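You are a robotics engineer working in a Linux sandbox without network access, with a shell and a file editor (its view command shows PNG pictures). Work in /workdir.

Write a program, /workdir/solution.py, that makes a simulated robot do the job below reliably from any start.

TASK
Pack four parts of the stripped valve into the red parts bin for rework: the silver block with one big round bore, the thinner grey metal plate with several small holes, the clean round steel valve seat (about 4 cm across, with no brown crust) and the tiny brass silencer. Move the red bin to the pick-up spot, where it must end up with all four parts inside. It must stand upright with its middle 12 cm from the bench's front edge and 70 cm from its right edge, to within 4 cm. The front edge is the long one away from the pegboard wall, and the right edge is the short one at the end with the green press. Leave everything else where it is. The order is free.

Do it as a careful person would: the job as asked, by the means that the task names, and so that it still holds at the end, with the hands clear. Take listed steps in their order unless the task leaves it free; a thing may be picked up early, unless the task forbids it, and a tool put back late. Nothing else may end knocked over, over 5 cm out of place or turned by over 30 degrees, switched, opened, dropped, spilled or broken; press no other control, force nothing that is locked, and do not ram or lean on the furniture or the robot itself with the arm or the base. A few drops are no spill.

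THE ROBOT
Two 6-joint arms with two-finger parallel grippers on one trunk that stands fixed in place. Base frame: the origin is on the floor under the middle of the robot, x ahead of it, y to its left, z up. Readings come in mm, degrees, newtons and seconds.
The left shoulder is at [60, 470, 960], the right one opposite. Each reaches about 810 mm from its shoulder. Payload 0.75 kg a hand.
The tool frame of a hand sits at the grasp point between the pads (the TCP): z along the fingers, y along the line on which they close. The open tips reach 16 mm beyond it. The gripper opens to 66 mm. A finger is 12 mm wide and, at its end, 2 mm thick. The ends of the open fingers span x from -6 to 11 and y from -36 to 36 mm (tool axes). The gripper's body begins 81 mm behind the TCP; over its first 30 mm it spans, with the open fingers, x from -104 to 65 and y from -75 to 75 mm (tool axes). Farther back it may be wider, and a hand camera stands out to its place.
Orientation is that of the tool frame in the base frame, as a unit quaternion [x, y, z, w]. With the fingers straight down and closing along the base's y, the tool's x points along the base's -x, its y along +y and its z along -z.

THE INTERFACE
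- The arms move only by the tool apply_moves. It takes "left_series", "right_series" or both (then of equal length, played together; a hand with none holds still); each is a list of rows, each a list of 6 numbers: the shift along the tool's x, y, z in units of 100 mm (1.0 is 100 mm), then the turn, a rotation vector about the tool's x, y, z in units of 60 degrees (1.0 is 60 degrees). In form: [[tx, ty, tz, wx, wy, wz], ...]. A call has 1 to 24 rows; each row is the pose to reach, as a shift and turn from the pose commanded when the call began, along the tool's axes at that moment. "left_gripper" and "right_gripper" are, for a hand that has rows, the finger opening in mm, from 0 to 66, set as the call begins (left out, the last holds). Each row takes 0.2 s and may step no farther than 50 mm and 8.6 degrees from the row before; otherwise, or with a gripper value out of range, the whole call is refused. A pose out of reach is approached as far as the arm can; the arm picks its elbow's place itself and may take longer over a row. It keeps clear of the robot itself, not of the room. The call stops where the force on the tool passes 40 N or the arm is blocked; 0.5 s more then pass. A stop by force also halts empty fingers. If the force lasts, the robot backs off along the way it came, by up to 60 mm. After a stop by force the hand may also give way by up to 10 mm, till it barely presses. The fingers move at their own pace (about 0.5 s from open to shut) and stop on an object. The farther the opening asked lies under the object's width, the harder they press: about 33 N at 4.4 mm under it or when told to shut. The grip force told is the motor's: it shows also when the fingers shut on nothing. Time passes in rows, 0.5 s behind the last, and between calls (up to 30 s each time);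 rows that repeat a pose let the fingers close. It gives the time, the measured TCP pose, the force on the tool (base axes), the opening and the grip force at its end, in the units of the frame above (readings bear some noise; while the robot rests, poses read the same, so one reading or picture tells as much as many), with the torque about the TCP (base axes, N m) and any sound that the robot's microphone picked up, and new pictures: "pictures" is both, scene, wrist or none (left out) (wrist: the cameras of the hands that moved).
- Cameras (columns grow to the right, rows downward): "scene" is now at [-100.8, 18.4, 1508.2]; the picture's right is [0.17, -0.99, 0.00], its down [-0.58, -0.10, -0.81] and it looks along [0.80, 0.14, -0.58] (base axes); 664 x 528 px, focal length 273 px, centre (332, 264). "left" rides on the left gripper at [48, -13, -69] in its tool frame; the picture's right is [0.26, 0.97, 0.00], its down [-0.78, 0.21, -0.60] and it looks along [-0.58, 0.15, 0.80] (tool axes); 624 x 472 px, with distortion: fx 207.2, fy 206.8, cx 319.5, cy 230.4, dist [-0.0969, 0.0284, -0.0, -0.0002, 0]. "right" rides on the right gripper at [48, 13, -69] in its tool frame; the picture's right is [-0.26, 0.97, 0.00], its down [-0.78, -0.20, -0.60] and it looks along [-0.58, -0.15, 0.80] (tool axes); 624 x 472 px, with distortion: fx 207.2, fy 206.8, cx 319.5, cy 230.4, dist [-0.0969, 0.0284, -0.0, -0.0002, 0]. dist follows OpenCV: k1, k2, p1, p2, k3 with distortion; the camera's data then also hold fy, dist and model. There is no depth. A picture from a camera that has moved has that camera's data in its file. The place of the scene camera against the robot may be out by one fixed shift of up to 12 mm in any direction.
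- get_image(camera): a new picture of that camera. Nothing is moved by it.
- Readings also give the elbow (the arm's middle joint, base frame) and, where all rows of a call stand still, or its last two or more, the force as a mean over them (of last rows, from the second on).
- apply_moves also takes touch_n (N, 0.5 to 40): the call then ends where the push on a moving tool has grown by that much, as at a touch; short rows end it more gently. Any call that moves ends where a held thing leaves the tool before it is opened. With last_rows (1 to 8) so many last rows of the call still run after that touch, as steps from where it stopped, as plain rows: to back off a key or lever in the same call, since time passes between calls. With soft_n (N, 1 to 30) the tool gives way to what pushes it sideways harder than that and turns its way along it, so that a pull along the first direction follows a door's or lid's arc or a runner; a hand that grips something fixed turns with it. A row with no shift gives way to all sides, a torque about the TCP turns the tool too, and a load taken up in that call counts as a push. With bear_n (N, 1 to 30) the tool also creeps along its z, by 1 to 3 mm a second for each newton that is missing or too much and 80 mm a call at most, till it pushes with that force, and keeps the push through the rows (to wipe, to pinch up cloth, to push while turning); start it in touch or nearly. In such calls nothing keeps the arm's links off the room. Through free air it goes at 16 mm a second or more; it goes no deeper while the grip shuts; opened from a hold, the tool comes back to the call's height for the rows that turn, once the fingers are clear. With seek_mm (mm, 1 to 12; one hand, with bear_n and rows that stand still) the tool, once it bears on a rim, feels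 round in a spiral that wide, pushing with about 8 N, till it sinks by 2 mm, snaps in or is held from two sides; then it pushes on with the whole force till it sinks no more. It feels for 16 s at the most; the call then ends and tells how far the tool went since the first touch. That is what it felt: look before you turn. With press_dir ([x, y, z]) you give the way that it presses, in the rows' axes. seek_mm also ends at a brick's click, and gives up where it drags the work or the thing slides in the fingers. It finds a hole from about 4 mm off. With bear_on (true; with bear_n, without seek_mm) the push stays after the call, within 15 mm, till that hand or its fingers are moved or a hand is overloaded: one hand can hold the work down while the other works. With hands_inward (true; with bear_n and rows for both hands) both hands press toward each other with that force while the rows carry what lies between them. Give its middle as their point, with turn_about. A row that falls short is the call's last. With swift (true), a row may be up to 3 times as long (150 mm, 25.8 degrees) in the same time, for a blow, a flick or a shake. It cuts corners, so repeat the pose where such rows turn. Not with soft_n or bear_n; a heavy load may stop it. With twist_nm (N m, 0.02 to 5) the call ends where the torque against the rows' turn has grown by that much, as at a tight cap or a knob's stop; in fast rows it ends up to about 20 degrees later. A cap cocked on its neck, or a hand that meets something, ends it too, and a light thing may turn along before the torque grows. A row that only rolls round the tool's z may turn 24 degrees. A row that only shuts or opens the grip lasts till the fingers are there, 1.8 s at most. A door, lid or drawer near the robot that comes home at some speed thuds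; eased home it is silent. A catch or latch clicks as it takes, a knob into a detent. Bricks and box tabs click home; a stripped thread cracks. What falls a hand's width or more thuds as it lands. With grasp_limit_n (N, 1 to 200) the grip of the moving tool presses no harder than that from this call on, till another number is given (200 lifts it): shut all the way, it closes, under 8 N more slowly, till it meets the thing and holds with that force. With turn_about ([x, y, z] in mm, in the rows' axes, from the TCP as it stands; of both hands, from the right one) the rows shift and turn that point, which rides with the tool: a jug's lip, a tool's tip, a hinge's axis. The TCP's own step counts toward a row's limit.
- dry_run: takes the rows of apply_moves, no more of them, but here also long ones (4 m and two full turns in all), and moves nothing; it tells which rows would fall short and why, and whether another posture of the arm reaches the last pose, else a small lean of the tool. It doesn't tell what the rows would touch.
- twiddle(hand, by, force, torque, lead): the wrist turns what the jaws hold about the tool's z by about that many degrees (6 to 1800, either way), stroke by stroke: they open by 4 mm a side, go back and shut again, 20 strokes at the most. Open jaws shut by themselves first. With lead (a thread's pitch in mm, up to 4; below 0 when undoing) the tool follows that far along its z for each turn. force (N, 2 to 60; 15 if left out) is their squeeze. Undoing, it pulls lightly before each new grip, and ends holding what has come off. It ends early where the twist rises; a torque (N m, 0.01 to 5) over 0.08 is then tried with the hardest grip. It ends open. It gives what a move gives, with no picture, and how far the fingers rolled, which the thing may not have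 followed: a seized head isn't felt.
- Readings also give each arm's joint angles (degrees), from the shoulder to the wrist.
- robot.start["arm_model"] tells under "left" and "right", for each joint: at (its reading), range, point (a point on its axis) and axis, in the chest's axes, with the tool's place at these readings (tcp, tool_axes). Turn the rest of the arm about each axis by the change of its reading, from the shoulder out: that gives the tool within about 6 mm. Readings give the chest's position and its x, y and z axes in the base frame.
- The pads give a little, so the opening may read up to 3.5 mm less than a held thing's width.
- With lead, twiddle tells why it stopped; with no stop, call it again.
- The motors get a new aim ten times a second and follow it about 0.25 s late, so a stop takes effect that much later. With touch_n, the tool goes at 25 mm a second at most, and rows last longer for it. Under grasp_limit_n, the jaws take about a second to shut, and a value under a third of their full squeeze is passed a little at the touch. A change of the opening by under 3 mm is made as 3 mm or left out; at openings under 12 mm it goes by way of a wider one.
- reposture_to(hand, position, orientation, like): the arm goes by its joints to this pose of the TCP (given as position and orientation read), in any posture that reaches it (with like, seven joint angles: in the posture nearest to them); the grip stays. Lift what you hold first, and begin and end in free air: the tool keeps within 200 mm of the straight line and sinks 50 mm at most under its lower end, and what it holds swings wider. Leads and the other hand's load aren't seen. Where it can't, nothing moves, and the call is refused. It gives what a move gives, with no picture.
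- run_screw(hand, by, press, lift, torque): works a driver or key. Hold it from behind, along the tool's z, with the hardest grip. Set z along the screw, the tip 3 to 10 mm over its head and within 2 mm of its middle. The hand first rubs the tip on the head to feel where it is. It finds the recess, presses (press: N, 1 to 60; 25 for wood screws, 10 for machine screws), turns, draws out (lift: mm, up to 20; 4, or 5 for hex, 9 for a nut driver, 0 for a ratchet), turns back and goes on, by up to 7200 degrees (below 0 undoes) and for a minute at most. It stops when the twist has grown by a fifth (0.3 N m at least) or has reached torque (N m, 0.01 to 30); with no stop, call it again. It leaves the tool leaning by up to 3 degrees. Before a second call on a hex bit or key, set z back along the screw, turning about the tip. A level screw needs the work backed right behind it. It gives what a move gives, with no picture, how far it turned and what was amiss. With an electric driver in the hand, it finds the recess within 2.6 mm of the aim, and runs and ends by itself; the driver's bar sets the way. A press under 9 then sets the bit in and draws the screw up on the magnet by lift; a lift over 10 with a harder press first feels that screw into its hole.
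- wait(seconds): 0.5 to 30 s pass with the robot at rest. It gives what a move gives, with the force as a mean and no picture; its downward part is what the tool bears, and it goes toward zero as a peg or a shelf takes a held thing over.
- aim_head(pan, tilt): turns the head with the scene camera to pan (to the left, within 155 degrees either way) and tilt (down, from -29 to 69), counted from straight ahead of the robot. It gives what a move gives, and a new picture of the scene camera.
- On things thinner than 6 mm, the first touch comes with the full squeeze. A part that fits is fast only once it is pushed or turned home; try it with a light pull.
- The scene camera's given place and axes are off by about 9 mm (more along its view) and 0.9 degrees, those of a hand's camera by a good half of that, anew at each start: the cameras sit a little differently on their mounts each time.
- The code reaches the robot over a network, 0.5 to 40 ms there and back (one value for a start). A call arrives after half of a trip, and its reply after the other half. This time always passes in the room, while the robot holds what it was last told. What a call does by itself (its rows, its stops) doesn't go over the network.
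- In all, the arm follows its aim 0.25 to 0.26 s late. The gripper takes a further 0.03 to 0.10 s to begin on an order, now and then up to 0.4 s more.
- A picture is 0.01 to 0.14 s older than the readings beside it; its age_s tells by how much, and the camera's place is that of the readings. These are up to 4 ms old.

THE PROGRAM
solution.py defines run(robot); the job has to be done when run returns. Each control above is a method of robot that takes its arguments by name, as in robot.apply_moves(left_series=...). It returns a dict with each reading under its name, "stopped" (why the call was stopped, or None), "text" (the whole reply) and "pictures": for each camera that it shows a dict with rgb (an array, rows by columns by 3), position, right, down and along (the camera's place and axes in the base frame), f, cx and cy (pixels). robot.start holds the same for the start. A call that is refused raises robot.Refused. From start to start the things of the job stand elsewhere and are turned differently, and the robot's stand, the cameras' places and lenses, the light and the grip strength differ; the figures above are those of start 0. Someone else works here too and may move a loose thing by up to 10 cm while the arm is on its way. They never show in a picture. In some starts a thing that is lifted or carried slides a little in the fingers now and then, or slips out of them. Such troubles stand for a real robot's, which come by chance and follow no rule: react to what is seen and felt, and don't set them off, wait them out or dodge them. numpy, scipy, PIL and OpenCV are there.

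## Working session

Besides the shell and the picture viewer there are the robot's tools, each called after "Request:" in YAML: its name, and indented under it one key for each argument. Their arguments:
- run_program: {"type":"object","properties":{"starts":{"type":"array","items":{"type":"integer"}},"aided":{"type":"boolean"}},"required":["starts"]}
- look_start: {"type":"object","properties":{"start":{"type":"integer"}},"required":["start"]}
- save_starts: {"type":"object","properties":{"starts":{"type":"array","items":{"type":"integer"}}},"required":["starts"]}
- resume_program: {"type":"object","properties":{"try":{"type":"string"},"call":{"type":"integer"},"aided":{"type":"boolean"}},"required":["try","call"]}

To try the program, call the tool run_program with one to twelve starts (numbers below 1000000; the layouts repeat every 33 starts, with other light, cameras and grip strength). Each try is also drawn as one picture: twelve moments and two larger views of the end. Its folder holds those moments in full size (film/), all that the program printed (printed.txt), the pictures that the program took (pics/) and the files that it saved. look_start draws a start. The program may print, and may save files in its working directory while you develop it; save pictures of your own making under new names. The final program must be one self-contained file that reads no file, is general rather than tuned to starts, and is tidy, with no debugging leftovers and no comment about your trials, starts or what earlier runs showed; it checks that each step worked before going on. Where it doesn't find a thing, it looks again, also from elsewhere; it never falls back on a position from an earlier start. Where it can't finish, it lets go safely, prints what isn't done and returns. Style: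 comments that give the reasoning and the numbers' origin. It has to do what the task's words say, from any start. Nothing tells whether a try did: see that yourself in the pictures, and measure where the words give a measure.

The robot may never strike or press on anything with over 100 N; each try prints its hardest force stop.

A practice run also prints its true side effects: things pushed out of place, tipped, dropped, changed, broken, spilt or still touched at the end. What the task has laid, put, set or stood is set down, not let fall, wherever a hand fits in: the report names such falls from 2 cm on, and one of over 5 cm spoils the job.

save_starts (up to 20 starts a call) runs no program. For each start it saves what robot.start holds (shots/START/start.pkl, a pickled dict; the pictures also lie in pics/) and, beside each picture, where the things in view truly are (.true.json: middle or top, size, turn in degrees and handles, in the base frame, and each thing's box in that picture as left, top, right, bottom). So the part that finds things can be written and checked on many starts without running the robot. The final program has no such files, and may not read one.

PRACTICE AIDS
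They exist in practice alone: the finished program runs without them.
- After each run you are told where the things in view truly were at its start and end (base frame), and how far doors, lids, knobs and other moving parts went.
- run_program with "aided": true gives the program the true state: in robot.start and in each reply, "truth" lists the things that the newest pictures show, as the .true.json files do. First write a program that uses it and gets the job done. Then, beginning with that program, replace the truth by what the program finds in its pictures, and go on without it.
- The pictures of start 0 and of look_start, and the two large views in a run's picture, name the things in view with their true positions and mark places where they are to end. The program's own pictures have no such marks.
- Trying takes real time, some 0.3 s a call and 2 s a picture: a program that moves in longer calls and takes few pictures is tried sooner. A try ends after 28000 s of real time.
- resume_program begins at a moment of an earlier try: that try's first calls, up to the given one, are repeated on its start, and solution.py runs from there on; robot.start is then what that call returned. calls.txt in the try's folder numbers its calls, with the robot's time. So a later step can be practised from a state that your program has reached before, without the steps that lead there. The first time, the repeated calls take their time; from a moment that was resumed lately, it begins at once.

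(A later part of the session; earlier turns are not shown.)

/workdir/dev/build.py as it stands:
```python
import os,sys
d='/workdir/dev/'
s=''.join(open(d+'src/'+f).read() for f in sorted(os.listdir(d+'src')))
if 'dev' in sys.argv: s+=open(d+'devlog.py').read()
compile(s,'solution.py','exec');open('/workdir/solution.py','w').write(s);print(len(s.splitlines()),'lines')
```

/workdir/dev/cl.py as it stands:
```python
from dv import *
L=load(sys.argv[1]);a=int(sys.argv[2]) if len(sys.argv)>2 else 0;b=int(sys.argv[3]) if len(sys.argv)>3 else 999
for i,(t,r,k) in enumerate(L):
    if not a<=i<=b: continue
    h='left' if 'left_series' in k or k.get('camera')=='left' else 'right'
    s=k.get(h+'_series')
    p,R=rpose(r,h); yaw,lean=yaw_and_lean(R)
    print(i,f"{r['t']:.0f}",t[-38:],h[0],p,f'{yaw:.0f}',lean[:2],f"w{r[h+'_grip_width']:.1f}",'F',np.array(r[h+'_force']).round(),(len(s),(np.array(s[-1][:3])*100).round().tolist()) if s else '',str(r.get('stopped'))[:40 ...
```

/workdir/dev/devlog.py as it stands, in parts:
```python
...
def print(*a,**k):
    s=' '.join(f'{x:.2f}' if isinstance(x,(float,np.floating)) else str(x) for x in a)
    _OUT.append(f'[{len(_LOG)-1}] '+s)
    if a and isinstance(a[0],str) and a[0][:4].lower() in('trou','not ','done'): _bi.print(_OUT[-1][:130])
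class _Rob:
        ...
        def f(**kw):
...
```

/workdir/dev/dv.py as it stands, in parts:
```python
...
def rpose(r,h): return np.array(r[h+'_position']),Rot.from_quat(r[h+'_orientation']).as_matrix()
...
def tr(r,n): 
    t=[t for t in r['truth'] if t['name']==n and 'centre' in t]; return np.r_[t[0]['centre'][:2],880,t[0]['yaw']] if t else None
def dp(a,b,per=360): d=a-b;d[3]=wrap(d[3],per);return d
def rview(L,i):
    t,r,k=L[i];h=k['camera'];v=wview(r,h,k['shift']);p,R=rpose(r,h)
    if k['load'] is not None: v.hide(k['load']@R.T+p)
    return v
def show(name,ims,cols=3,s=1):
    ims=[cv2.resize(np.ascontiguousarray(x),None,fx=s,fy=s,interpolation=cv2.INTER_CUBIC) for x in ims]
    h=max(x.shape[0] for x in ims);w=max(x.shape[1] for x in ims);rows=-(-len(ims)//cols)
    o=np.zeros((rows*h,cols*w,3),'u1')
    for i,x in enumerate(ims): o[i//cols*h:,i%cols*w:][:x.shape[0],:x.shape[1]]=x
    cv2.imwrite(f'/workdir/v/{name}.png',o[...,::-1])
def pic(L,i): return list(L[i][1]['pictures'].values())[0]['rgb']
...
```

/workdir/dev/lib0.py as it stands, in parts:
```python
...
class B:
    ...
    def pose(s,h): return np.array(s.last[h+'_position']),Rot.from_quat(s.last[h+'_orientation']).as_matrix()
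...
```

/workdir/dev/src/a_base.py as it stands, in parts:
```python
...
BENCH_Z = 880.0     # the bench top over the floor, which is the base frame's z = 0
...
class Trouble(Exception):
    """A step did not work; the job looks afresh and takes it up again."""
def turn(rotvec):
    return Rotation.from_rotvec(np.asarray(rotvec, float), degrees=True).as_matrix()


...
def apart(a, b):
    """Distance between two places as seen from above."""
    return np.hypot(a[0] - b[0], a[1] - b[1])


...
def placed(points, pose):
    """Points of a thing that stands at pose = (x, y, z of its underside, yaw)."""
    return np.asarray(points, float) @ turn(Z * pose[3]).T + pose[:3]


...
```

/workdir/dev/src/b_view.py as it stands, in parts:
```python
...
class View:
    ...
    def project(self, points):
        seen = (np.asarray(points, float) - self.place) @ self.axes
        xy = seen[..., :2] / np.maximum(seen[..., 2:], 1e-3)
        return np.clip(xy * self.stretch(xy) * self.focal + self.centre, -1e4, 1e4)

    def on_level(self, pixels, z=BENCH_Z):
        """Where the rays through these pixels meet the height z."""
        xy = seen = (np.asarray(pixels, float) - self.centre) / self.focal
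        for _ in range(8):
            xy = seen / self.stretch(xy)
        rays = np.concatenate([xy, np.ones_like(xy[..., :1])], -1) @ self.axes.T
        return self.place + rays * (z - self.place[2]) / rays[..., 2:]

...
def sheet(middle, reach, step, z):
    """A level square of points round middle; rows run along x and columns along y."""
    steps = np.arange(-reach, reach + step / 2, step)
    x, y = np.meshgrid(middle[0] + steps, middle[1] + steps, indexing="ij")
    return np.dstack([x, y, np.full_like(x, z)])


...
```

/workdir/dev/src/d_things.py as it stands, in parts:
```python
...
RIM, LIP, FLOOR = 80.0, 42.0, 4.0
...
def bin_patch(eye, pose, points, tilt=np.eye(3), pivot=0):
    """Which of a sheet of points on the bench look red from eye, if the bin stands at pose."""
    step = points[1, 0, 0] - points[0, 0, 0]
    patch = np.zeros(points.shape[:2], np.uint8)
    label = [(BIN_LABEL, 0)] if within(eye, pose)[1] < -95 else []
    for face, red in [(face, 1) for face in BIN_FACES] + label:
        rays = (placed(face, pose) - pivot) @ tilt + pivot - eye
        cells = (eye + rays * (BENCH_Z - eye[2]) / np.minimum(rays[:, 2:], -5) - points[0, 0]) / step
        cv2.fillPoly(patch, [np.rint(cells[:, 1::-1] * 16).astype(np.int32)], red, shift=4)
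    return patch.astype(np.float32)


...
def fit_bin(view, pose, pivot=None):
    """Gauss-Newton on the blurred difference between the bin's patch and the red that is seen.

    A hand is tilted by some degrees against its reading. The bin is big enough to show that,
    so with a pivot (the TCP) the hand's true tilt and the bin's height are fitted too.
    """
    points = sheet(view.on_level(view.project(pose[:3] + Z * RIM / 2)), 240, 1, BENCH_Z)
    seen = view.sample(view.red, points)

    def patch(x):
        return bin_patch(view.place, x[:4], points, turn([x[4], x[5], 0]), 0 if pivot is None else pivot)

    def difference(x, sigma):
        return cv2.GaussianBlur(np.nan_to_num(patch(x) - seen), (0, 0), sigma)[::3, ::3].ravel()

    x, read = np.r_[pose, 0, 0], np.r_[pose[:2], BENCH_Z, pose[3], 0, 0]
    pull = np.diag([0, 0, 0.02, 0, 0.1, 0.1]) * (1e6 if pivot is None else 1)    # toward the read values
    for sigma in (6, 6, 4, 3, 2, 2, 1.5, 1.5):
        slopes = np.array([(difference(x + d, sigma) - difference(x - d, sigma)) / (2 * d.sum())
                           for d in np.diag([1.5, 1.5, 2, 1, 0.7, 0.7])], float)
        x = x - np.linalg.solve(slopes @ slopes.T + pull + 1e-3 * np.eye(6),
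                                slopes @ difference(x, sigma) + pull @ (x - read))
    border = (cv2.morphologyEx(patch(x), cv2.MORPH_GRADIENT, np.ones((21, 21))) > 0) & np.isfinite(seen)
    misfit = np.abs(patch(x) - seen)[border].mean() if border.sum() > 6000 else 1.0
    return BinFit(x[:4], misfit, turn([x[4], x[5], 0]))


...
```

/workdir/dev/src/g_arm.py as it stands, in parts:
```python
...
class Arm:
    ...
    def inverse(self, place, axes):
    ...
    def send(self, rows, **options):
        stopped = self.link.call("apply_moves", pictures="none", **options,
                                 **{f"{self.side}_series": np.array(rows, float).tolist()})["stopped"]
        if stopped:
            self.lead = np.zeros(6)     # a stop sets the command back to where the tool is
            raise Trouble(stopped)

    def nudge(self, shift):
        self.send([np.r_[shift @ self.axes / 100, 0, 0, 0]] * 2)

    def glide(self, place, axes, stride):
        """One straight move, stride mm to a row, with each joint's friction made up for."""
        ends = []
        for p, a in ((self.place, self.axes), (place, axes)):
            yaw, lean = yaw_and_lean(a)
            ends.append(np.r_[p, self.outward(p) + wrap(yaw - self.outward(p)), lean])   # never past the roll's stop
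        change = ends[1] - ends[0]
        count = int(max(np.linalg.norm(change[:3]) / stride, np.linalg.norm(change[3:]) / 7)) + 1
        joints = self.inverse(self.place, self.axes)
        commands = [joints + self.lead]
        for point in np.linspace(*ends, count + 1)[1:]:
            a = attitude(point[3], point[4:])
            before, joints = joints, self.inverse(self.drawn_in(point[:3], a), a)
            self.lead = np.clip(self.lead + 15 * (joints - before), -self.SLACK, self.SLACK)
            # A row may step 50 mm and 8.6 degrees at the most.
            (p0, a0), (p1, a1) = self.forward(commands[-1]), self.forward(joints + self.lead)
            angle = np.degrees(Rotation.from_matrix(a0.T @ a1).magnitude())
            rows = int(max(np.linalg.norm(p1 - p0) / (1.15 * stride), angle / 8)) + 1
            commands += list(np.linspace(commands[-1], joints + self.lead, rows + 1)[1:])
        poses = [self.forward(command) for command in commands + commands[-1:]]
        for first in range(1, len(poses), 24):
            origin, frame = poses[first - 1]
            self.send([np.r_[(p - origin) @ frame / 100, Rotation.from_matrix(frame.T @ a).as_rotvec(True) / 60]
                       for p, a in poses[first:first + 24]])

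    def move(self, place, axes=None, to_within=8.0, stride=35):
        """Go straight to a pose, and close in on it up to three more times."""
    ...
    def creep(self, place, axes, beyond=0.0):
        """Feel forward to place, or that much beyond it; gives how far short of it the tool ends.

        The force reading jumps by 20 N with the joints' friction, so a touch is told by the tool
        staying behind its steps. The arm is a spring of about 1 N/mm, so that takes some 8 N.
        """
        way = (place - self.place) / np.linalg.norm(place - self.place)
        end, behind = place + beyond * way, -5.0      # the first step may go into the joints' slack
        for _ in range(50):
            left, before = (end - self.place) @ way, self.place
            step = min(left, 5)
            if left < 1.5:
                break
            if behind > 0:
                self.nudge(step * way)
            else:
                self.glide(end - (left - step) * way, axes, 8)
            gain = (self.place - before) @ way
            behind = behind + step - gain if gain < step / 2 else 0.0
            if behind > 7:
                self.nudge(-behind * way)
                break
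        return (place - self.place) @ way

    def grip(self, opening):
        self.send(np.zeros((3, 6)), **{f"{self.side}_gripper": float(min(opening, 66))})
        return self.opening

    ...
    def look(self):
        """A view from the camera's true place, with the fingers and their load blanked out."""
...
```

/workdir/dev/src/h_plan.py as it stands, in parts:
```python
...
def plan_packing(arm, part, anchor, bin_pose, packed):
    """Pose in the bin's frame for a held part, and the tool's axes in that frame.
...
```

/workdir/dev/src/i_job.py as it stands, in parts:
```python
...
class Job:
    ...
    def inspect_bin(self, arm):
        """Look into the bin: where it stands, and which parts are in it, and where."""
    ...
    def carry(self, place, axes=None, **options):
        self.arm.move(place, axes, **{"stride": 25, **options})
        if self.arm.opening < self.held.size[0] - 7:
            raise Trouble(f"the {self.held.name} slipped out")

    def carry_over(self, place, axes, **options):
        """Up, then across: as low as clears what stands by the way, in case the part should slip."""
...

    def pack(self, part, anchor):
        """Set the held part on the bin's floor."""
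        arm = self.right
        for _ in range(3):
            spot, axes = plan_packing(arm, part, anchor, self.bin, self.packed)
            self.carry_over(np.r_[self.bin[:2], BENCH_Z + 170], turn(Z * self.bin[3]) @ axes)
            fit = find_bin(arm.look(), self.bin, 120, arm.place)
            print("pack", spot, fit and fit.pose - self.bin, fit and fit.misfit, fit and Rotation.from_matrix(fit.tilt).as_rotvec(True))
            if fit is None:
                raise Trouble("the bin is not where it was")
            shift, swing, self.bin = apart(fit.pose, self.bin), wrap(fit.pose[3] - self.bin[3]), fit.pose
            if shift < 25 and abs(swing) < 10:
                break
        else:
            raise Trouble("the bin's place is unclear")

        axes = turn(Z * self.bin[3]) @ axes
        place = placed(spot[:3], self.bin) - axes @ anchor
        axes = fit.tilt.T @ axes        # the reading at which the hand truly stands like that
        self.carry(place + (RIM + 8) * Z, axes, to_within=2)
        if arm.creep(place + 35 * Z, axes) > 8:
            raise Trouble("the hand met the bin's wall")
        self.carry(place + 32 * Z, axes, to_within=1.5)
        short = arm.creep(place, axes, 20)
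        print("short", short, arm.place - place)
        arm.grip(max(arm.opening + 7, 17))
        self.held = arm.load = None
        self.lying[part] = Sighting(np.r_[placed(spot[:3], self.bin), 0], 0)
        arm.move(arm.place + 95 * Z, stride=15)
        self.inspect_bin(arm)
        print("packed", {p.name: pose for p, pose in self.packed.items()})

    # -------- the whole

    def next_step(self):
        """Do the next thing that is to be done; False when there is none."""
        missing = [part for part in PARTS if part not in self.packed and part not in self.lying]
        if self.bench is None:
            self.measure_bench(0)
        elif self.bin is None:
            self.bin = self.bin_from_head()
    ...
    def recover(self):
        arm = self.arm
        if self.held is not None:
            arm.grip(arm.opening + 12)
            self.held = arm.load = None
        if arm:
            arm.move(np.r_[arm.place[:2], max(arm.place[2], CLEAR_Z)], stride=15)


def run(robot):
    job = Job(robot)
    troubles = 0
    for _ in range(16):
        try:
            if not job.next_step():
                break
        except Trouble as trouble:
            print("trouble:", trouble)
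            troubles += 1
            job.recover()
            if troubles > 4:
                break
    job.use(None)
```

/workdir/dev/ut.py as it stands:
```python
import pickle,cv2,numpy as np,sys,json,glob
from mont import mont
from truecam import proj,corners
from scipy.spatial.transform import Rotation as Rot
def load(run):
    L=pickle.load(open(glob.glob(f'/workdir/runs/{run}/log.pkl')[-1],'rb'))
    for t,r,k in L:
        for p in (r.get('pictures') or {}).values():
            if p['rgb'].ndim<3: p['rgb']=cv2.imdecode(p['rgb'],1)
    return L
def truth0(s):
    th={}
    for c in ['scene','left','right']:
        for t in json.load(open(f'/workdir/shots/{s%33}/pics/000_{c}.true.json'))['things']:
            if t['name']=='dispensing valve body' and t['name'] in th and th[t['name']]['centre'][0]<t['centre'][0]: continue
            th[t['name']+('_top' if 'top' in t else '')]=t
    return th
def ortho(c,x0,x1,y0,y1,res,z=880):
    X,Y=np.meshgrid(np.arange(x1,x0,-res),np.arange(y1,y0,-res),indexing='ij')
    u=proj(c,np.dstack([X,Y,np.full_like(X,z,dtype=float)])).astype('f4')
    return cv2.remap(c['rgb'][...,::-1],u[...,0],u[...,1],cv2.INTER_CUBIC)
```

```bash
cd /workdir/dev && cat ../runs/011_start9/out.txt; python cl.py 011_start9 168 182 | cut -c1-140;  python cl.py 011_start9 330 342 | cut -c1-140; cat > t1.py <<'E'
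from dv import *
L=load('011_start9');show('a',[pic(L,i) for i in range(len(L)) if L[i][1].get('pictures') and (i in(64,66) or 200<i<216 or i>325)],4,.7)
print([i for i in range(len(L)) if L[i][1].get('pictures') and (i in(64,66) or 200<i<216 or i>325)])
E
python t1.py
```

```text
[29] bin check [-1.4  1.3 -2.6  0.1] 0.03
[66] sight silencer None None
[66] trouble: the silencer is no longer under the hand
[78] sight silencer [-0.4  3.5  0.   0. ] 0.54
[90] sight silencer [-0.6  1.2  0.   0. ] 0.48
[90] off [ 0.2 -1.  -0. ]
[91] width 9.50
[95] pack [27.  0.  4. 90.] [-3.2 -1.4 -1.5  0.1] 0.06 [0.5 0.9 0. ]
[119] short -0.71 [ 0.3  0.6 -0.7]
[125] packed {'silencer': array([  27.1,   -0.8,    4. , -275.7])}
[134] sight plate [-2.9 -2.7  0.  -0.4] 0.87
[146] sight plate [-1.4 -0.2  0.  -0.4] 0.85
[146] off [1.9 0.7 1.3]
[147] width 37.70
[173] sight plate [-1.2  5.3 -0.6  0. ] 1.00
[180] trouble: the fingers met something beside the plate
[189] sight plate [-0.9  5.5 -0.9 -0.2] 0.99
[201] sight plate [ 0.   1.3 -0.  -0.2] 0.92
[201] off [-0.6 -1.3  1.4]
[202] width 37.70
[206] pack [  0. -40.   4. 180.] [   6.6    0.5    0.7 -180.5] 0.05 [ 0.5 -0.1  0. ]
[208] pack [  0. -40.   4. 360.] [ -9.8  -0.3   0.2 179.8] 0.04 [0.7 0.6 0. ]
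[210] pack [  0. -40.   4. 180.] [   8.5   -0.1    0.4 -180.1] 0.06 [0.5 0.6 0. ]
[210] trouble: the bin's place is unclear
[215] trouble: the plate is not where it was
[246] bin check [-0.8  1.  -2.7  0.1] 0.03
[281] sight block [-2.6 -0.1 -1.9  0.2] 0.93
[291] sight block [ -1.5  -0.2   0.2 179.2] 0.85
[291] off [ 1.9 -1.4 -0.6]
[292] width 37.70
[314] sight block [  -1.1    3.     0.9 -180.4] 0.89
[325] sight block [ -0.5   0.8   0.2 180. ] 0.83
[325] off [1.  0.1 0.4]
[326] width 37.70
[330] pack [-18. -54.   4. 270.] [  16.5    3.8   10.7 -180. ] 0.06 [ 3.1 -0.2  0. ]
[332] pack [-18. -54.   4.  90.] [-5.   0.9 -9.9  0.4] 0.08 [3.7 2.2 0. ]
[340] trouble: the hand met the bin's wall
[343] bench [ 244.5 -944.6  880.     0. ] (array([-5.7, -6. ,  2.3]), array([ 0.6,  0.3, -0.4])) cams [-5.2  2.2 -0.6] 0.83 [1.9 0.3 2.4] 0.81
168 223 fetch/inspect/look r [ 323.4  -25.6 1057. ] 60 [ 2.8 -1.8] w66.0 F [-15. -25. -14.]  
169 225 fetch/take/grip r [ 323.2  -25.3 1057. ] 60 [ 2.7 -1.9] w56.1 F [-4. -7. -2.] (3, [0.0, 0.0, 0.0]) 
170 226 fetch/take/travel/move r [ 332.4  -20.9 1030.8] 99 [ 0. -0.] w56.1 F [-18. -26. -13.] (7, [-7.0, -9.0, 28.0]) 
171 228 fetch/take/travel/move r [332.5 -22.  950.1] 99 [-0.3  0.2] w56.1 F [ 8. 14.  5.] (4, [1.0, 0.0, 77.0]) 
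172 229 fetch/take/travel/move r [333.8 -19.3 933.9] 99 [ 0.7 -0.3] w56.1 F [4. 4. 7.] (2, [-3.0, 1.0, 24.0]) 
173 229 fetch/take/sight/look r [333.8 -19.3 933.9] 99 [ 0.7 -0.3] w56.1 F [4. 4. 7.]  
174 230 fetch/take/move r [331.1 -15.3 932.1] 99 [-0.2 -0.3] w56.1 F [-12. -22.  -6.] (2, [-6.0, 0.0, -3.0]) 
175 231 fetch/take/creep r [331.2 -14.2 926.4] 99 [-0.3  0.2] w56.1 F [1. 4. 5.] (3, [3.0, -1.0, 10.0]) 
176 232 fetch/take/creep r [331.8 -15.8 918. ] 99 [-0.3  0.1] w56.1 F [12. 19.  1.] (3, [1.0, -1.0, -12.0]) 
177 233 fetch/take/creep r [331.7 -14.5 915.3] 99 [0.2 0. ] w56.1 F [11. 17.  2.] (2, [-3.0, 3.0, 5.0]) 
178 234 fetch/take/creep r [330.6 -16.2 905.1] 100 [ 0.  -0.2] w56.1 F [ 6. 10.  4.] (4, [3.0, 1.0, 22.0]) 
179 235 fetch/take/creep r [333.  -13.4 907.2] 99 [ 0.6 -0. ] w56.1 F [-12. -18.  -2.] (2, [-3.0, -6.0, -0.0]) 
180 236 fetch/take/creep r [333.4 -13.  909.7] 99 [ 0.7 -0.1] w56.1 F [-10. -17.  -5.] (2, [-0.0, 0.0, -7.0]) 
181 239 recover/move r [ 332.9  -15.2 1033.6] 99 [ 0.4 -0. ] w56.1 F [-15. -28. -13.] (11, [-0.0, 1.0, -120.0]) 
182 241 fetch/inspect/travel/move r [ 325.6  -31.4 1055.8] 59 [ 3.1 -2. ] w56.1 F [16. 27. 13.] (7, [19.0, 10.0, -37.0]) 
330 429 fetch/pack/look r [ 361.6 -243.8 1051.9] 95 [0.4 0.3] w37.7 F [13. 12.  3.]  
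331 431 fetch/pack/carry_over/carry/move r [ 379.3 -237.  1050.7] 96 [ 0. -0.] w37.7 F [-14.  -8. -10.] (2, [-7.0, -24.0, 9.0]) 
332 431 fetch/pack/look r [ 379.3 -237.  1050.7] 96 [ 0. -0.] w37.7 F [-14.  -8. -10.]  
333 433 fetch/pack/carry/move r [ 409.7 -241.2 1024.2] 96 [-3.5 -2. ] w37.7 F [-14.  -9.  -6.] (3, [8.0, -30.0, 27.0]) 
334 434 fetch/pack/carry/move r [ 430.5 -247.6 1003.8] 96 [-3.7 -2.4] w37.7 F [-15.  -9.  -6.] (3, [7.0, -19.0, 22.0]) 
335 435 fetch/pack/creep r [ 430.1 -248.2  998.2] 96 [-4.  -2.1] w37.7 F [3. 2. 6.] (3, [1.0, 4.0, 10.0]) 
336 436 fetch/pack/creep r [ 430.2 -247.8  991.6] 96 [-3.6 -2.1] w37.7 F [4. 3. 5.] (2, [-1.0, -0.0, 5.0]) 
337 437 fetch/pack/creep r [ 430.6 -247.   987.6] 96 [-3.9 -2.3] w37.7 F [-1. -1.  4.] (2, [-2.0, 1.0, 5.0]) 
338 438 fetch/pack/creep r [ 432.4 -247.   986.9] 96 [-3.6 -2.6] w37.7 F [ 9.  8. 17.] (2, [2.0, -0.0, 5.0]) 
339 439 fetch/pack/creep r [ 432.7 -247.1  986.6] 96 [-3.2 -3.3] w37.7 F [ 8.  7. 20.] (2, [-0.0, 0.0, 5.0]) 
340 440 fetch/pack/creep r [ 430.1 -247.9  987.2] 96 [-3.4 -2.5] w37.7 F [-10.  -6.  -0.] (2, [1.0, -0.0, -9.0]) 
341 442 recover/grip r [ 430.1 -247.9  986.9] 96 [-3.4 -2.5] w49.6 F [5. 3. 4.] (3, [0.0, 0.0, 0.0]) 
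342 443 recover/move r [ 431.9 -248.1 1029.4] 96 [-3.5 -1.9] w49.6 F [-3. -1. -9.] (5, [4.0, -2.0, -62.0]) 
[66, 201, 206, 208, 210, 215, 330, 332]
```

View /workdir/v/a.png

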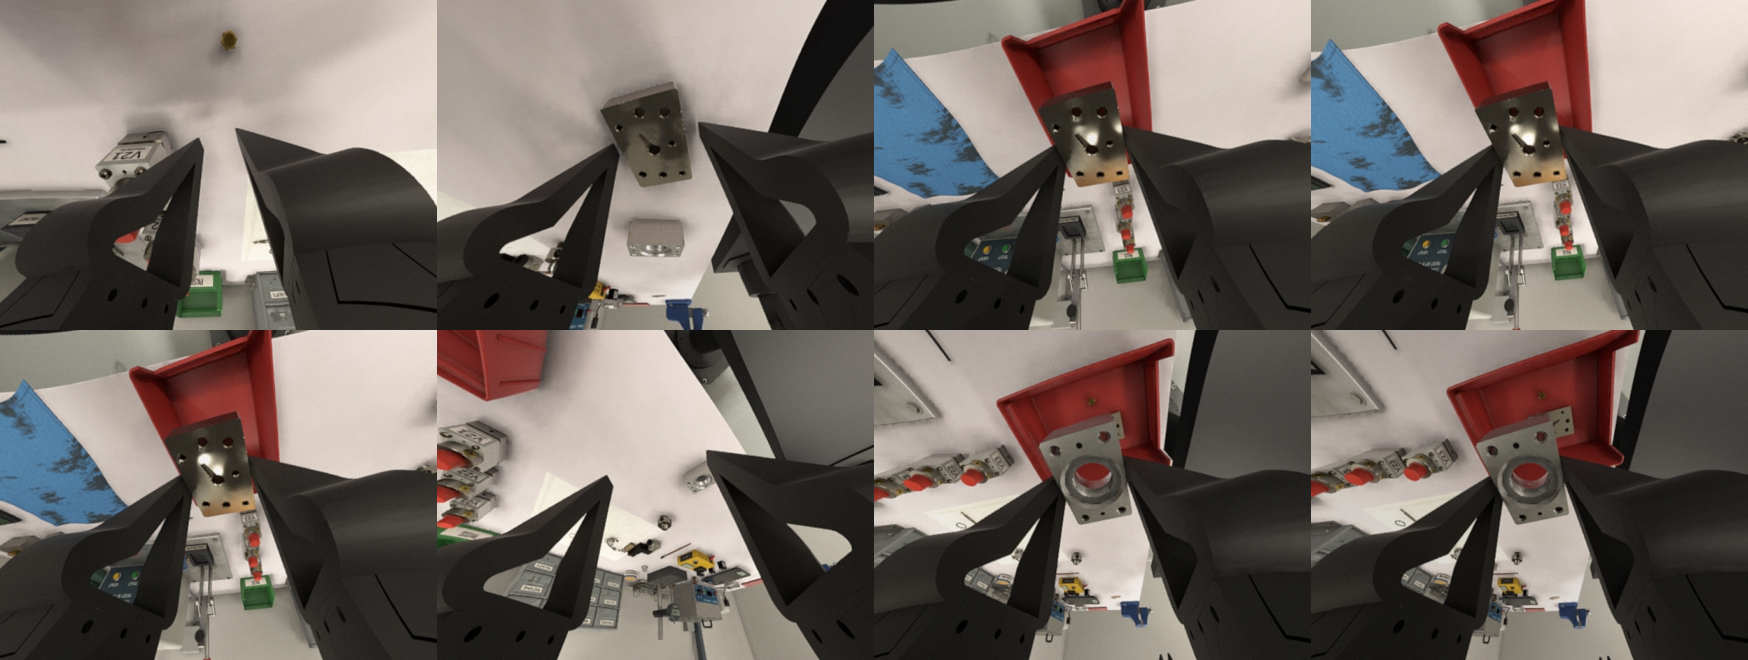

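```bash
cd /workdir/dev && cat > t_band.py <<'E'
from dv import *
np.set_printoptions(precision=2,suppress=True,linewidth=190)
class Lk: pass
for run in sys.argv[1:]:
  L=load(run)
  for h in ('right','left'):
    arm=Arm(Lk(),h);D=[];p,R=rpose(L[0][1],h)
    for t,r,k in L:
        s=k.get(h+'_series')
        if not s: continue
        q,Q=rpose(r,h);row=np.array(s[-1]);j0=arm.inverse(p,R)
        dc=arm.inverse(p+R@row[:3]*100,R@turn(row[3:]*60))-j0;dq=arm.inverse(q,Q)-j0
        if np.linalg.norm(row[:3])<.4 and not r['stopped'] and 'grip' not in t and q[2]>905: D.append(np.r_[dc,dq,j0[2]])
        p,R=q,Q
    D=np.array(D);print(run,h,len(D))
    for j in range(6):
        dc,dq=D[:,j],D[:,6+j];thr=[.05,.15,.15,.1,.1,.1][j]
        rev=np.r_[False,(np.sign(dq[1:])!=np.sign(dq[:-1]))&(abs(dq[1:])>thr)&(abs(dq[:-1])>thr)]
        same=np.r_[False,(np.sign(dq[1:])==np.sign(dq[:-1]))&(abs(dq[1:])>thr)&(abs(dq[:-1])>thr)]
        e=(dc-dq)*np.sign(dq)/2
        if rev.sum()>2: print('  j',j,'n',rev.sum(),'half band',np.percentile(e[rev],[10,25,50,75,90]),'same',np.percentile(e[same],[10,50,90]) if same.any() else '')
E
python t_band.py 010_start9 011_start9
```

```text
010_start9 right 405
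  j 0 n 100 half band [0.07 0.1  0.14 0.17 0.19] same [-0.1  -0.03  0.12]
  j 1 n 32 half band [-0.12  0.03  0.49  0.96  1.12] same [-0.17 -0.04  0.15]
  j 2 n 126 half band [-0.02  0.18  0.36  0.53  0.64] same [-0.26 -0.01  0.22]
  j 3 n 102 half band [-0.05 -0.    0.04  0.08  0.11] same [-0.17 -0.05  0.04]
  j 4 n 137 half band [-0.1   0.02  0.14  0.28  0.35] same [-0.22 -0.01  0.21]
  j 5 n 137 half band [-0.04  0.01  0.1   0.16  0.22] same [-0.2  -0.04  0.1 ]
010_start9 left 13
  j 0 n 3 half band [0.13 0.14 0.16 0.18 0.19] same [-0.05 -0.01  0.05]
  j 2 n 4 half band [0.35 0.42 0.46 0.52 0.63] same [-0.2  -0.07  0.15]
  j 4 n 4 half band [0.2  0.21 0.24 0.33 0.43] same [-0.17 -0.02  0.15]
011_start9 right 117
  j 0 n 43 half band [0.01 0.08 0.12 0.16 0.19] same [-0.07 -0.03  0.06]
  j 1 n 16 half band [0.02 0.07 0.5  0.76 1.  ] same [-0.17 -0.04  0.11]
  j 2 n 21 half band [-0.11  0.06  0.23  0.52  0.62] same [-0.19  0.    0.21]
  j 3 n 42 half band [-0.08 -0.03  0.04  0.08  0.14] same [-0.12 -0.08  0.  ]
  j 4 n 26 half band [-0.22 -0.05  0.24  0.3   0.53] same [-0.22  0.03  0.19]
  j 5 n 46 half band [0.03 0.06 0.12 0.2  0.24] same [-0.15 -0.06  0.04]
011_start9 left 40
  j 0 n 16 half band [0.08 0.11 0.15 0.16 0.17] same [-0.09 -0.06  0.08]
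  j 1 n 3 half band [-0.12 -0.07  0.02  0.02  0.03] same [-0.14 -0.02  0.16]
  j 2 n 11 half band [-0.06  0.04  0.14  0.49  0.62] same [-0.09  0.01  0.16]
  j 3 n 8 half band [0.01 0.05 0.08 0.1  0.13] same [-0.16 -0.09  0.07]
  j 4 n 13 half band [-0.12 -0.06  0.04  0.24  0.33] same [-0.13 -0.    0.13]
  j 5 n 15 half band [0.07 0.09 0.14 0.2  0.22] same [-0.16 -0.15 -0.08]
```

```bash
cd /workdir/dev && cat > ed.py <<'E'
def sub(f,a,b,n=1):
    s=open('/workdir/dev/src/'+f).read();assert a in s,(f,a);open('/workdir/dev/src/'+f,'w').write(s.replace(a,b) if n==0 else s.replace(a,b,n))
def cut(f,a,b,new):
    s=open('/workdir/dev/src/'+f).read();i=s.index(a);j=s.index(b,i) if b else len(s);open('/workdir/dev/src/'+f,'w').write(s[:i]+new+s[j:])
E
python - <<'E'
from ed import *
cut('g_arm.py','            if behind > 0:\n                self.nudge','        return (place - self.place) @ way','''            ahead = end - (left - step) * way
            if behind > 0 or np.linalg.norm(ahead - before - step * way) < 1.5:     # no steering against a touch
                ahead = before + step * way
            self.glide(ahead, axes, 8)
            gain = max((self.place - before) @ way, 0)
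            behind = behind + step - gain if gain < step / 2 else 0.0
            if behind > 7:
                self.send([np.r_[-behind * way @ self.axes / 100, 0, 0, 0]])    # ease off the push
                break
''')
cut('g_arm.py','    def nudge','    def glide','')
sub('d_things.py','''    points = sheet(view.on_level(view.project(pose[:3] + Z * RIM / 2)), 240, 1, BENCH_Z)
''','''    points = sheet(view.on_level(view.project(pose[:3] + Z * RIM * 0.7), BENCH_Z + RIM), 170, 0.7, BENCH_Z + RIM)
''')
sub('d_things.py','''Which of a sheet of points on the bench look red''','''Which of a sheet of points look red''')
sub('d_things.py','rays * (BENCH_Z - eye[2]) /','rays * (points[0, 0, 2] - eye[2]) /')
cut('i_job.py','    def pack(self','    # -------- the whole','''    def pack(self, part, anchor):
        """Set the held part on the bin's floor."""
        arm = self.right
        spot, axes_in_bin = plan_packing(arm, part, anchor, self.bin, self.packed)

        def aim(height):
            axes = turn(Z * self.bin[3]) @ axes_in_bin
            return placed(spot[:3] + height * Z, self.bin) - axes @ anchor, axes

        # With the part level with the rim, the hand's unknown tilt hardly shifts one against the other.
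        self.carry_over(*aim(RIM + 12))
        self.carry(*aim(RIM + 12), to_within=3)
        fit = fit_bin(arm.look(), self.bin, arm.place)
        print("pack", spot, fit.pose - self.bin, fit.misfit, Rotation.from_matrix(fit.tilt).as_rotvec(True))
        if fit.misfit > 0.15 or apart(fit.pose, self.bin) > 20:
            self.bin = None
            raise Trouble("the bin is no longer under the hand")
        self.bin = fit.pose
        self.carry(*aim(RIM + 6), to_within=1.5)
        if arm.creep(*aim(38)) > 8:
            raise Trouble("the hand met the bin's wall")
        fit = fit_bin(arm.look(), self.bin, arm.place)
        print("pack2", fit.pose - self.bin, fit.misfit, Rotation.from_matrix(fit.tilt).as_rotvec(True))
        short = arm.creep(*aim(0), 20)
        print("short", short, arm.place - aim(0)[0])
        arm.look()
        arm.grip(max(arm.opening + 7, 17))
        self.held = arm.load = None
        del self.lying[part]
        arm.move(arm.place + 95 * Z, stride=15)
        self.inspect_bin(arm)
        print("packed", {p.name: pose for p, pose in self.packed.items()})

''')
sub('i_job.py','''        if self.held is not None:
            arm.grip(arm.opening + 12)
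            self.held = arm.load = None
''','''        if self.held is not None:
            arm.grip(arm.opening + 12)
            self.held = arm.load = None
''')
sub('i_job.py','troubles > 4','troubles > 3 or job.held')
sub('i_job.py','''            job.recover()
            if troubles > 3 or job.held:
                break
''','''            if job.held:
                return
            job.recover()
            if troubles > 3:
                break
''')
E
python build.py dev; cat > t_fit.py <<'E'
from dv import *
L=load(sys.argv[1])
for i,(t,r,k) in enumerate(L):
    if 'camera' in k and ('bin' in t.split('/')[-3] or t.endswith('pack/look') or t.endswith('move_bin/look')) and k['bin'] is not None:
        v=rview(L,i);p,R=rpose(r,k['camera']);f=fit_bin(v,k['bin'],p);T=tr(r,'rework bin')
        print(i,t[-22:],'h',round(p[2]-880),dp(f.pose,T) if T is not None else None,round(f.misfit,3),Rot.from_matrix(f.tilt).as_rotvec(True))
E
python t_fit.py 011_start9
```

```text
1229 lines
24 spect_bin/inspect/look h 191 [ 4.9 -8.3  1.2 -1.3] 0.046 [ 1.5 -1.2  0. ]Traceback (most recent call last):
  File "/workdir/dev/t_fit.py", line 4, in <module>
    if 'camera' in k and ('bin' in t.split('/')[-3] or t.endswith('pack/look') or t.endswith('move_bin/look')) and k['bin'] is not None:
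                                   ~~~~~~~~~~~~^^^^
IndexError: list index out of range
```

Request:
run_program:
  starts: [9,1]
  aided: true

```text
start 9: the program ran to its end; ended at 620 s after 490 calls; force stops 0; side effects: none; picture: runs/012_start9/film.png
truly, at the start (base frame, mm): valve seat middle [491.0, 166.0, 899.0], turned 16.0 degrees; rework bin top [379.0, 0.0, 884.0], turned -82.0 degrees; cylinder block middle [341.0, 114.0, 894.0], turned -97.0 degrees; manifold plate middle [401.0, 227.0, 888.0], turned -145.0 degrees; rework bin middle [379.0, 0.0, 920.0], turned -82.0 degrees; workbench top top [580.0, 100.0, 880.0], turned -90.0 degrees; dust cap middle [555.0, -205.0, 948.0], turned -86.0 degrees; dispensing valve body middle [554.0, -205.0, 916.0], turned -86.0 degrees; gland nut middle [603.0, 214.0, 891.0], turned to 0.0 degrees (shut 0.0, open 360.0); coil connector middle [609.0, 237.0, 891.0], turned -88.0 degrees; grease brush middle [600.0, 335.0, 883.0], turned 2.0 degrees; solenoid valve middle [665.0, 233.0, 891.0], turned -88.0 degrees; dust cap middle [650.0, -210.0, 948.0], turned -97.0 degrees
truly, at the end (base frame, mm): valve seat middle [350.0, -63.0, 899.0], turned 0.0 degrees; rework bin top [365.0, -235.0, 884.0], turned -83.0 degrees; cylinder block middle [369.0, -218.0, 898.0], turned 9.0 degrees; manifold plate middle [325.0, -243.0, 892.0], turned -173.0 degrees; rework bin middle [365.0, -235.0, 920.0], turned -83.0 degrees; workbench top top [580.0, 100.0, 880.0], turned -90.0 degrees; test record slip middle [325.0, -766.0, 881.0], its own corners [[275.0, -732.0, 880.0], [275.0, -800.0, 880.0], [375.0, -800.0, 880.0], [375.0, -732.0, 880.0]], 100% lying open; test record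 slip middle [329.0, -838.0, 881.0], its own corners [[279.0, -804.0, 880.0], [279.0, -872.0, 880.0], [379.0, -872.0, 880.0], [379.0, -804.0, 880.0]], 100% lying open; blue rag middle [379.0, -593.0, 881.0], its own corners [[241.0, -476.0, 881.0], [257.0, -714.0, 881.0], [500.0, -702.0, 881.0], [485.0, -464.0, 882.0]], 100% lying open; test record slip middle [325.0, -910.0, 881.0], its own corners [[275.0, -876.0, 880.0], [275.0, -944.0, 881.0], [375.0, -944.0, 880.0], [375.0, -876.0, 880.0]], 100% lying open; ink pad middle [435.0, -795.0, 886.0], turned -88.0 degrees; rubber stamp middle [440.0, -895.0, 918.0], turned -90.0 degrees; parts scale tare button middle [529.0, 705.0, 899.0], slid to -0.0 (shut 0.0, open 2.0); stem guide block middle [545.0, -730.0, 895.0], turned -82.0 degrees; solenoid coil middle [540.0, 575.0, 895.0], turned -80.0 degrees; stem guide block middle [540.0, -815.0, 895.0], turned -96.0 degrees
truly, parts that move: gland nut turns from 0 (shut) to 360 (open) degrees: 0 at the start, 0 to 0 on the way, 0 at the end; vice jaw slides from 0 (shut) to 80 (open) mm: 0 at the start, 0 to 0 on the way, 0 at the end; parts scale tare button slides from 0 (shut) to 2 (open) mm: -0 at the start, -0 to -0 on the way, -0 at the end; coil tester switch turns from -25 (shut) to 25 (open) degrees: -25 at the start, -25 to -25 on the way, -25 at the end; measure button slides from 0 (shut) to 3 (open) mm: -0 at the start, -0 to -0 on the way, -0 at the end; vice screw bar turns from 0 (shut) to 200 (open) degrees: 0 at the start, 0 to 0 on the way, 0 at the end; tester power switch turns from -25 (shut) to 25 (open) degrees: -25 at the start, -25 to -25 on the way, -25 at the end; clamp pad slides from 0 (shut) to 3 (open) mm: -0 at the start, -0 to -0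 on the way, -0 at the end
[403] trouble: the block is not where it was
[488] trouble: the seat is no longer under the hand

start 1: the program ran to its end; ended at 259 s after 210 calls; force stops 0; side effects: none; picture: runs/012_start1/film.png
truly, at the start (base frame, mm): valve seat middle [467.0, 209.0, 899.0], turned 124.0 degrees; rework bin top [377.0, -85.0, 884.0], turned 111.0 degrees; cylinder block middle [382.0, 53.0, 894.0], turned 39.0 degrees; manifold plate middle [408.0, 156.0, 888.0], turned 174.0 degrees; rework bin middle [377.0, -85.0, 920.0], turned 111.0 degrees; workbench top top [580.0, 50.0, 880.0], turned -90.0 degrees; dust cap middle [555.0, -255.0, 948.0], turned -86.0 degrees; dispensing valve body middle [554.0, -255.0, 916.0], turned -86.0 degrees; dust cap middle [650.0, -260.0, 948.0], turned -97.0 degrees; gland nut middle [603.0, 164.0, 891.0], turned to 0.0 degrees (shut 0.0, open 360.0); coil connector middle [609.0, 187.0, 891.0], turned -88.0 degrees; dispensing valve body middle [649.0, -260.0, 916.0], turned -97.0 degrees; hex key middle [545.0, -420.0, 881.0], turned -85.0 degrees; measure button middle [565.0, 355.0, 918.0], slid to -0.0 (shut 0.0, open 3.0)
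truly, at the end (base frame, mm): valve seat middle [467.0, 209.0, 899.0], turned 124.0 degrees; rework bin top [354.0, -284.0, 884.0], turned 111.0 degrees; cylinder block middle [382.0, 53.0, 894.0], turned 39.0 degrees; manifold plate middle [323.0, 1.0, 899.0], turned -94.0 degrees; rework bin middle [354.0, -284.0, 920.0], turned 111.0 degrees; workbench top top [580.0, 50.0, 880.0], turned -90.0 degrees; gland nut middle [603.0, 164.0, 891.0], turned to 0.0 degrees (shut 0.0, open 360.0); dust cap middle [555.0, -255.0, 948.0], turned -86.0 degrees; coil connector middle [609.0, 187.0, 891.0], turned -88.0 degrees; connector screw middle [609.0, 193.0, 891.0], turned -88.0 degrees; dispensing valve body middle [554.0, -255.0, 916.0], turned -86.0 degrees; override button middle [633.0, 164.0, 892.0], slid to -0.0 (shut 0.0, open 2.0); thin o-ring middle [680.0, 11.0, 881.0], turned -90.0 degrees; piston middle [681.0, 71.0, 894.0], turned 96.0 degrees; polythene sheet middle [691.0, 10.0, 880.0], its own corners [[531.0, 167.0, 880.0], [555.0, -163.0, 880.0], [856.0, -143.0, 880.0], [829.0, 182.0, 880.0]], 100% lying open; solenoid valve middle [665.0, 183.0, 891.0], turned -88.0 degrees
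truly, parts that move: gland nut turns from 0 (shut) to 360 (open) degrees: 0 at the start, 0 to 0 on the way, 0 at the end; measure button slides from 0 (shut) to 3 (open) mm: -0 at the start, -0 to -0 on the way, -0 at the end; vice jaw slides from 0 (shut) to 80 (open) mm: 0 at the start, 0 to 0 on the way, 0 at the end; vice screw bar turns from 0 (shut) to 200 (open) degrees: 0 at the start, 0 to 0 on the way, 0 at the end; bronze bush slides from 0 (shut) to 10 (open) mm: 0 at the start, 0 to 0 on the way, 0 at the end; parts scale tare button slides from 0 (shut) to 2 (open) mm: -0 at the start, -0 to -0 on the way, -0 at the end; coil tester switch turns from -25 (shut) to 25 (open) degrees: -25 at the start, -25 to -25 on the way, -25 at the end; gauge lifting lever turns from 0 (shut) to 48 (open) degrees: -0 at the start, -0 to -0 on the way, -0 at the end
[210] trouble: stopped in row 5 (right hand): the held thing left the tool; the commanded pose is now the measured one
```

```bash
cd /workdir/dev && cat ../runs/012_start9/out.txt ../runs/012_start1/out.txt; cat > t_fit.py <<'E'
from dv import *
for run in sys.argv[1:]:
  L=load(run)
  for i,(t,r,k) in enumerate(L):
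    if 'camera' in k and ('inspect_bin' in t or t.endswith('pack/look') or t.endswith('move_bin/look')) and k['bin'] is not None:
        v=rview(L,i);p,R=rpose(r,k['camera']);f=fit_bin(v,k['bin'],p);T=tr(r,'rework bin')
        print(i,t[-22:],'h',round(p[2]-880),dp(f.pose,T) if T is not None else None,round(f.misfit,3),Rot.from_matrix(f.tilt).as_rotvec(True))
E
python t_fit.py 012_start9; python cl.py 012_start1 203 210 | cut -c1-150
```

```text
[30] bin check [-2.1  1.6 -1.8  0.1] 0.02
[69] sight silencer [3.3 4.3 0.  0. ] 0.54
[80] sight silencer [-0.1  0.9  0.   0. ] 0.54
[80] off [-0.4  0.3  0. ]
[81] width 9.50
[86] pack [27.  0.  4. 90.] [-7.1 -0.   0.6  2.2] 0.11 [0.4 1.5 0. ]
[98] pack2 [ 3.8  0.6 -3.7 -0.6] 1.00 [0.6 0.5 0. ]
[109] short -2.89 [-0.7  0.1 -2.9]
[116] packed {'silencer': array([  26.7,   -3.7,    4. , -276.6])}
[125] sight plate [-3.6 -2.4  0.  -0.6] 0.89
[136] sight plate [-1.1 -0.1 -0.2  0.2] 0.88
[136] off [ 0.5 -2.  -1.7]
[137] width 37.70
[163] sight plate [-1.2  5.2 -0.6 -0.4] 0.99
[176] sight plate [-0.1  1.7  0.8  0. ] 0.92
[176] off [-1.1 -1.4 -3.2]
[177] width 37.70
[182] pack [  0. -38.   4. 270.] [-1.6  1.  -1.4  0.2] 0.05 [ 2.3 -0.4  0. ]
[194] pack2 [ 0.7 -0.  -0.9  0.5] 1.00 [ 2.5 -0.7  0. ]
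[205] short -3.39 [-1.   0.1 -3.4]
[212] packed {'silencer': array([  26.8,   -3.3,    4. , -276.7]), 'plate': array([  2.2, -37.5,   4. , -90.9])}
[222] sight block [  -2.7    0.1   -1.  -180.2] 0.90
[235] sight block [-1.  -0.2 -0.6  0. ] 0.89
[235] off [-0.5  0.   1.9]
[236] width 37.70
[258] sight block [  -0.7    3.9   -0.6 -359. ] 0.92
[271] sight block [ -0.7   0.8   0.4 179. ] 0.82
[271] off [ 0.1  1.  -0.9]
[272] width 37.70
[277] pack [-18.  12.   4. 270.] [-7.2  0.   1.3  1.8] 0.03 [1.  1.3 0. ]
[290] pack2 [ 4.1  1.6 -2.2 -1.4] 1.00 [ 2.6 -0.7  0. ]
[301] short -4.20 [ 0.1  0.9 -4.2]
[308] packed {'silencer': array([  27.4,   -3.1,    4. , -276.7]), 'plate': array([  3.2, -37.7,   4. , -90.1])}
[374] bin check [-0.4  1.2 -2.9  0.5] 0.02
[403] trouble: the block is not where it was
[411] bin check [-1.6  0.  -1.1  0.3] 0.02
[446] sight seat [-2.2 -1.9 -1.4  0. ] 0.96
[461] sight seat [-0.8 -0.6  2.4  0. ] 0.87
[461] off [-0.8 -0.6 -3.8]
[464] sight seat [ 0.2 -0.2 -3.4  0. ] 0.85
[464] off [-0.7 -0.7  2.2]
[465] width 35.40
[488] sight seat [  5.9 -17.1   6.1   0. ] 0.02
[488] trouble: the seat is no longer under the hand
[490] bench [ 244.2 -945.2  880.     0. ] (array([-5.9, -6. ,  2. ]), array([ 0.6,  0.3, -0.4])) cams [-5.2  2.1 -0.6] 0.84 [2.  0.3 2.2] 0.81
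[34] bin check [ 7.7  2.3 -1.2  0.5] 0.07
[71] sight silencer [ 3.9 -6.7  0.   0. ] 0.47
[76] sight silencer [0.5 0.1 0.  0. ] 0.50
[89] sight silencer [0.9 1.7 0.  0. ] 0.51
[89] off [ 3.  -0.9 -0.3]
[99] sight silencer [-0.3 -0.8  0.   0. ] 0.51
[99] off [-2.2 -1.   0.2]
[110] sight silencer [ 0.  -0.5  0.   0. ] 0.51
[110] off [-0.  1. -0.]
[111] width 9.20
[117] pack [27.  2.  4. 90.] [ 5.1 -0.2  0.6  1. ] 0.08 [ 0.  -5.4  0. ]
[128] pack2 [-16.8  -6.4  -1.   -5.5] 1.00 [-0.1  3.5  0. ]
[139] short -1.89 [ 1.4 -0.5 -1.9]
[146] packed {'silencer': array([  18.5,   -6.8,    4. , -107.1])}
[155] sight plate [ 0.6 11.1  0.3  1.2] 0.92
[158] sight plate [0.8 0.6 2.1 1.8] 0.94
[168] sight plate [ 0.8  2.7 -0.6 -0.6] 0.87
[168] off [3.4 2.3 1.9]
[174] sight plate [-0.7  0.5  1.7  2.6] 0.82
[174] off [ 1.5 -0.6 -0.2]
[175] width 37.60
[197] sight plate [ 3.9 -1.5  3.1 -0.6] 0.98
[207] sight plate [1.8 0.3 0.5 0. ] 0.95
[207] off [-2.2 -0.9  0.1]
[208] width 38.00
[210] trouble: stopped in row 5 (right hand): the held thing left the tool; the commanded pose is now the measured one
[210] bench [ 247.9 -985.6  880.    -0. ] (array([ 6.6,  2.3, -1.4]), array([ 0.5, -0.3,  0.7])) cams [-2.3  1.1  1.7] 0.85 [-7.4 -7.8 12.5] 0.87
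24 spect_bin/inspect/look h 191 [ 2.7 -7.4  1.1 -1.5] 0.047 [ 1.8 -0.5  0. ]
30 move_bin/look h 125 [ 2.6 -6.7 -0.6 -1.1] 0.023 [ 1.  -0.2  0. ]
43 move_bin/look h 75 [-0.2 -8.2  0.4 -1.7] 1.0 [-0.5 -0.   0. ]
45 move_bin/look h 97 [-0.5 -7.3 34.6 -1. ] 0.041 [6.  0.4 0. ]
62 spect_bin/inspect/look h 197 [ 1.5 -6.9  1.8 -0.5] 0.039 [ 1.4 -1.1  0. ]
86 fetch/pack/look h 113 [-5.1 -6.   2.5  1.6] 0.108 [0.4 1.5 0. ]
98 fetch/pack/look h 59 [-1.3 -5.4 -1.2  1. ] 1.0 [0.6 0.5 0. ]
110 fetch/pack/look h 20 [-0.1 -9.  -0.9  2.4] 1.0 [ 0.2 -0.1  0. ]
116 spect_bin/inspect/look h 200 [ 2.3 -6.8  1.9 -0.4] 0.043 [ 1.3 -1.2  0. ]
182 fetch/pack/look h 116 [ 0.7 -5.9  0.6 -0.3] 0.049 [ 2.3 -0.4  0. ]
194 fetch/pack/look h 62 [ 1.4 -5.9 -0.3  0.2] 1.0 [ 2.5 -0.7  0. ]
206 fetch/pack/look h 20 [  3.8 -19.5  -1.9 -12.9] 1.0 [ 0.9 -0.1  0. ]
212 spect_bin/inspect/look h 197 [ 2.1 -6.9  1.9 -0.3] 0.037 [ 1.3 -1.1  0. ]
277 fetch/pack/look h 125 [-3.4 -7.6  2.9  1.5] 0.034 [1.  1.3 0. ]
290 fetch/pack/look h 72 [ 0.8 -6.   0.7  0.1] 1.0 [ 2.6 -0.7  0. ]
302 fetch/pack/look h 31 [  5.3 -16.5   1.   -3.5] 1.0 [ 0.3 -0.4  0. ]
308 spect_bin/inspect/look h 202 [ 1.8 -8.6  1.9 -0.4] 0.043 [ 0.8 -1.   0. ]
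369 spect_bin/inspect/look h 199 [ 3.1 -6.1  1.8 -0.3] 0.036 [ 1.7 -1.4  0. ]
374 move_bin/look h 125 [ 1.7 -6.8 -1.6  0.1] 0.024 [ 0.7 -1.2  0. ]
386 move_bin/look h 75 [-1.7 -6.3 -0.8 -0.1] 1.0 [ 1.1 -1.2  0. ]
388 move_bin/look h 77 [-1.2 -7.   0.5 -0.4] 1.0 [ 0.2 -1.5  0. ]
401 spect_bin/inspect/look h 203 [ 4.1 -7.6  1.7 -0.8] 0.039 [ 1.5 -0.7  0. ]
406 spect_bin/inspect/look h 200 [ 3.7 -7.1  2.2 -0.8] 0.038 [ 1.5 -0.8  0. ]
411 move_bin/look h 126 [ 0.9 -7.3  0.6 -0.6] 0.025 [ 1.5 -0.1  0. ]
424 move_bin/look h 74 [-1.2 -8.2 -0.6 -0.3] 1.0 [0.7 0.2 0. ]
426 move_bin/look h 76 [-1.1 -8.   0.8 -0.6] 1.0 [0.2 0.1 0. ]
438 spect_bin/inspect/look h 197 [ 0.7 -6.9  1.5 -1. ] 0.039 [ 1.3 -0.8  0. ]
203 251 fetch/take/creep r [339.3  -1.9 921.6] 63 [-0.1 -0.1] w55.4 F [2. 5. 6.] (2, [0.0, -0.0, 5.0]) 
204 252 fetch/take/creep r [339.5  -2.3 915.3] 63 [-0.1 -0.1] w55.4 F [2. 7. 6.] (2, [0.0, -0.0, 5.0]) 
205 253 fetch/take/creep r [339.8  -2.  910.6] 64 [-0.   0.5] w55.4 F [2. 4. 7.] (2, [0.0, -0.0, 5.0]) 
206 254 fetch/take/creep r [339.   -3.3 901.5] 63 [-0.3  0.3] w55.4 F [13. 19.  1.] (3, [-1.0, 2.0, -12.0]) 
207 254 fetch/take/sight/look r [339.   -3.3 901.5] 63 [-0.3  0.3] w55.4 F [13. 19.  1.]  
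208 256 fetch/take/grip r [339.1  -3.3 901. ] 63 [-0.3  0.1] w38.0 F [14. 22.  1.] (3, [0.0, 0.0, 0.0]) 
209 257 fetch/take/carry/move r [337.8  -4.  924.4] 63 [-0.6  0.3] w38.0 F [-0. -4. -9.] (4, [-2.0, -0.0, -30.0]) 
210 259 fetch/pack/carry_over/carry/move r [ 337.8   -1.  1006.8] 63 [ 0.  -0.3] w0.0 F [ 5. 10.  4.] (5, [0.0, -0.0, -59.0]) stopped in row 5 (right 
```

```bash
cd /workdir/dev && cat > t1.py <<'E'
from dv import *
L=load('012_start9');M=load('012_start1')
show('a',[pic(L,i) for i in (86,98,182,194,277,290,302,308,488)]+[pic(M,i) for i in (117,128,146)],4,.8)
E
python t1.py; ls ../runs/012_start1/film
```

```text
00_0s.png
01_10s.png
02_21s.png
03_34s.png
04_60s.png
05_77s.png
06_101s.png
07_118s.png
08_148s.png
09_174s.png
10_218s.png
11_259s.png
```

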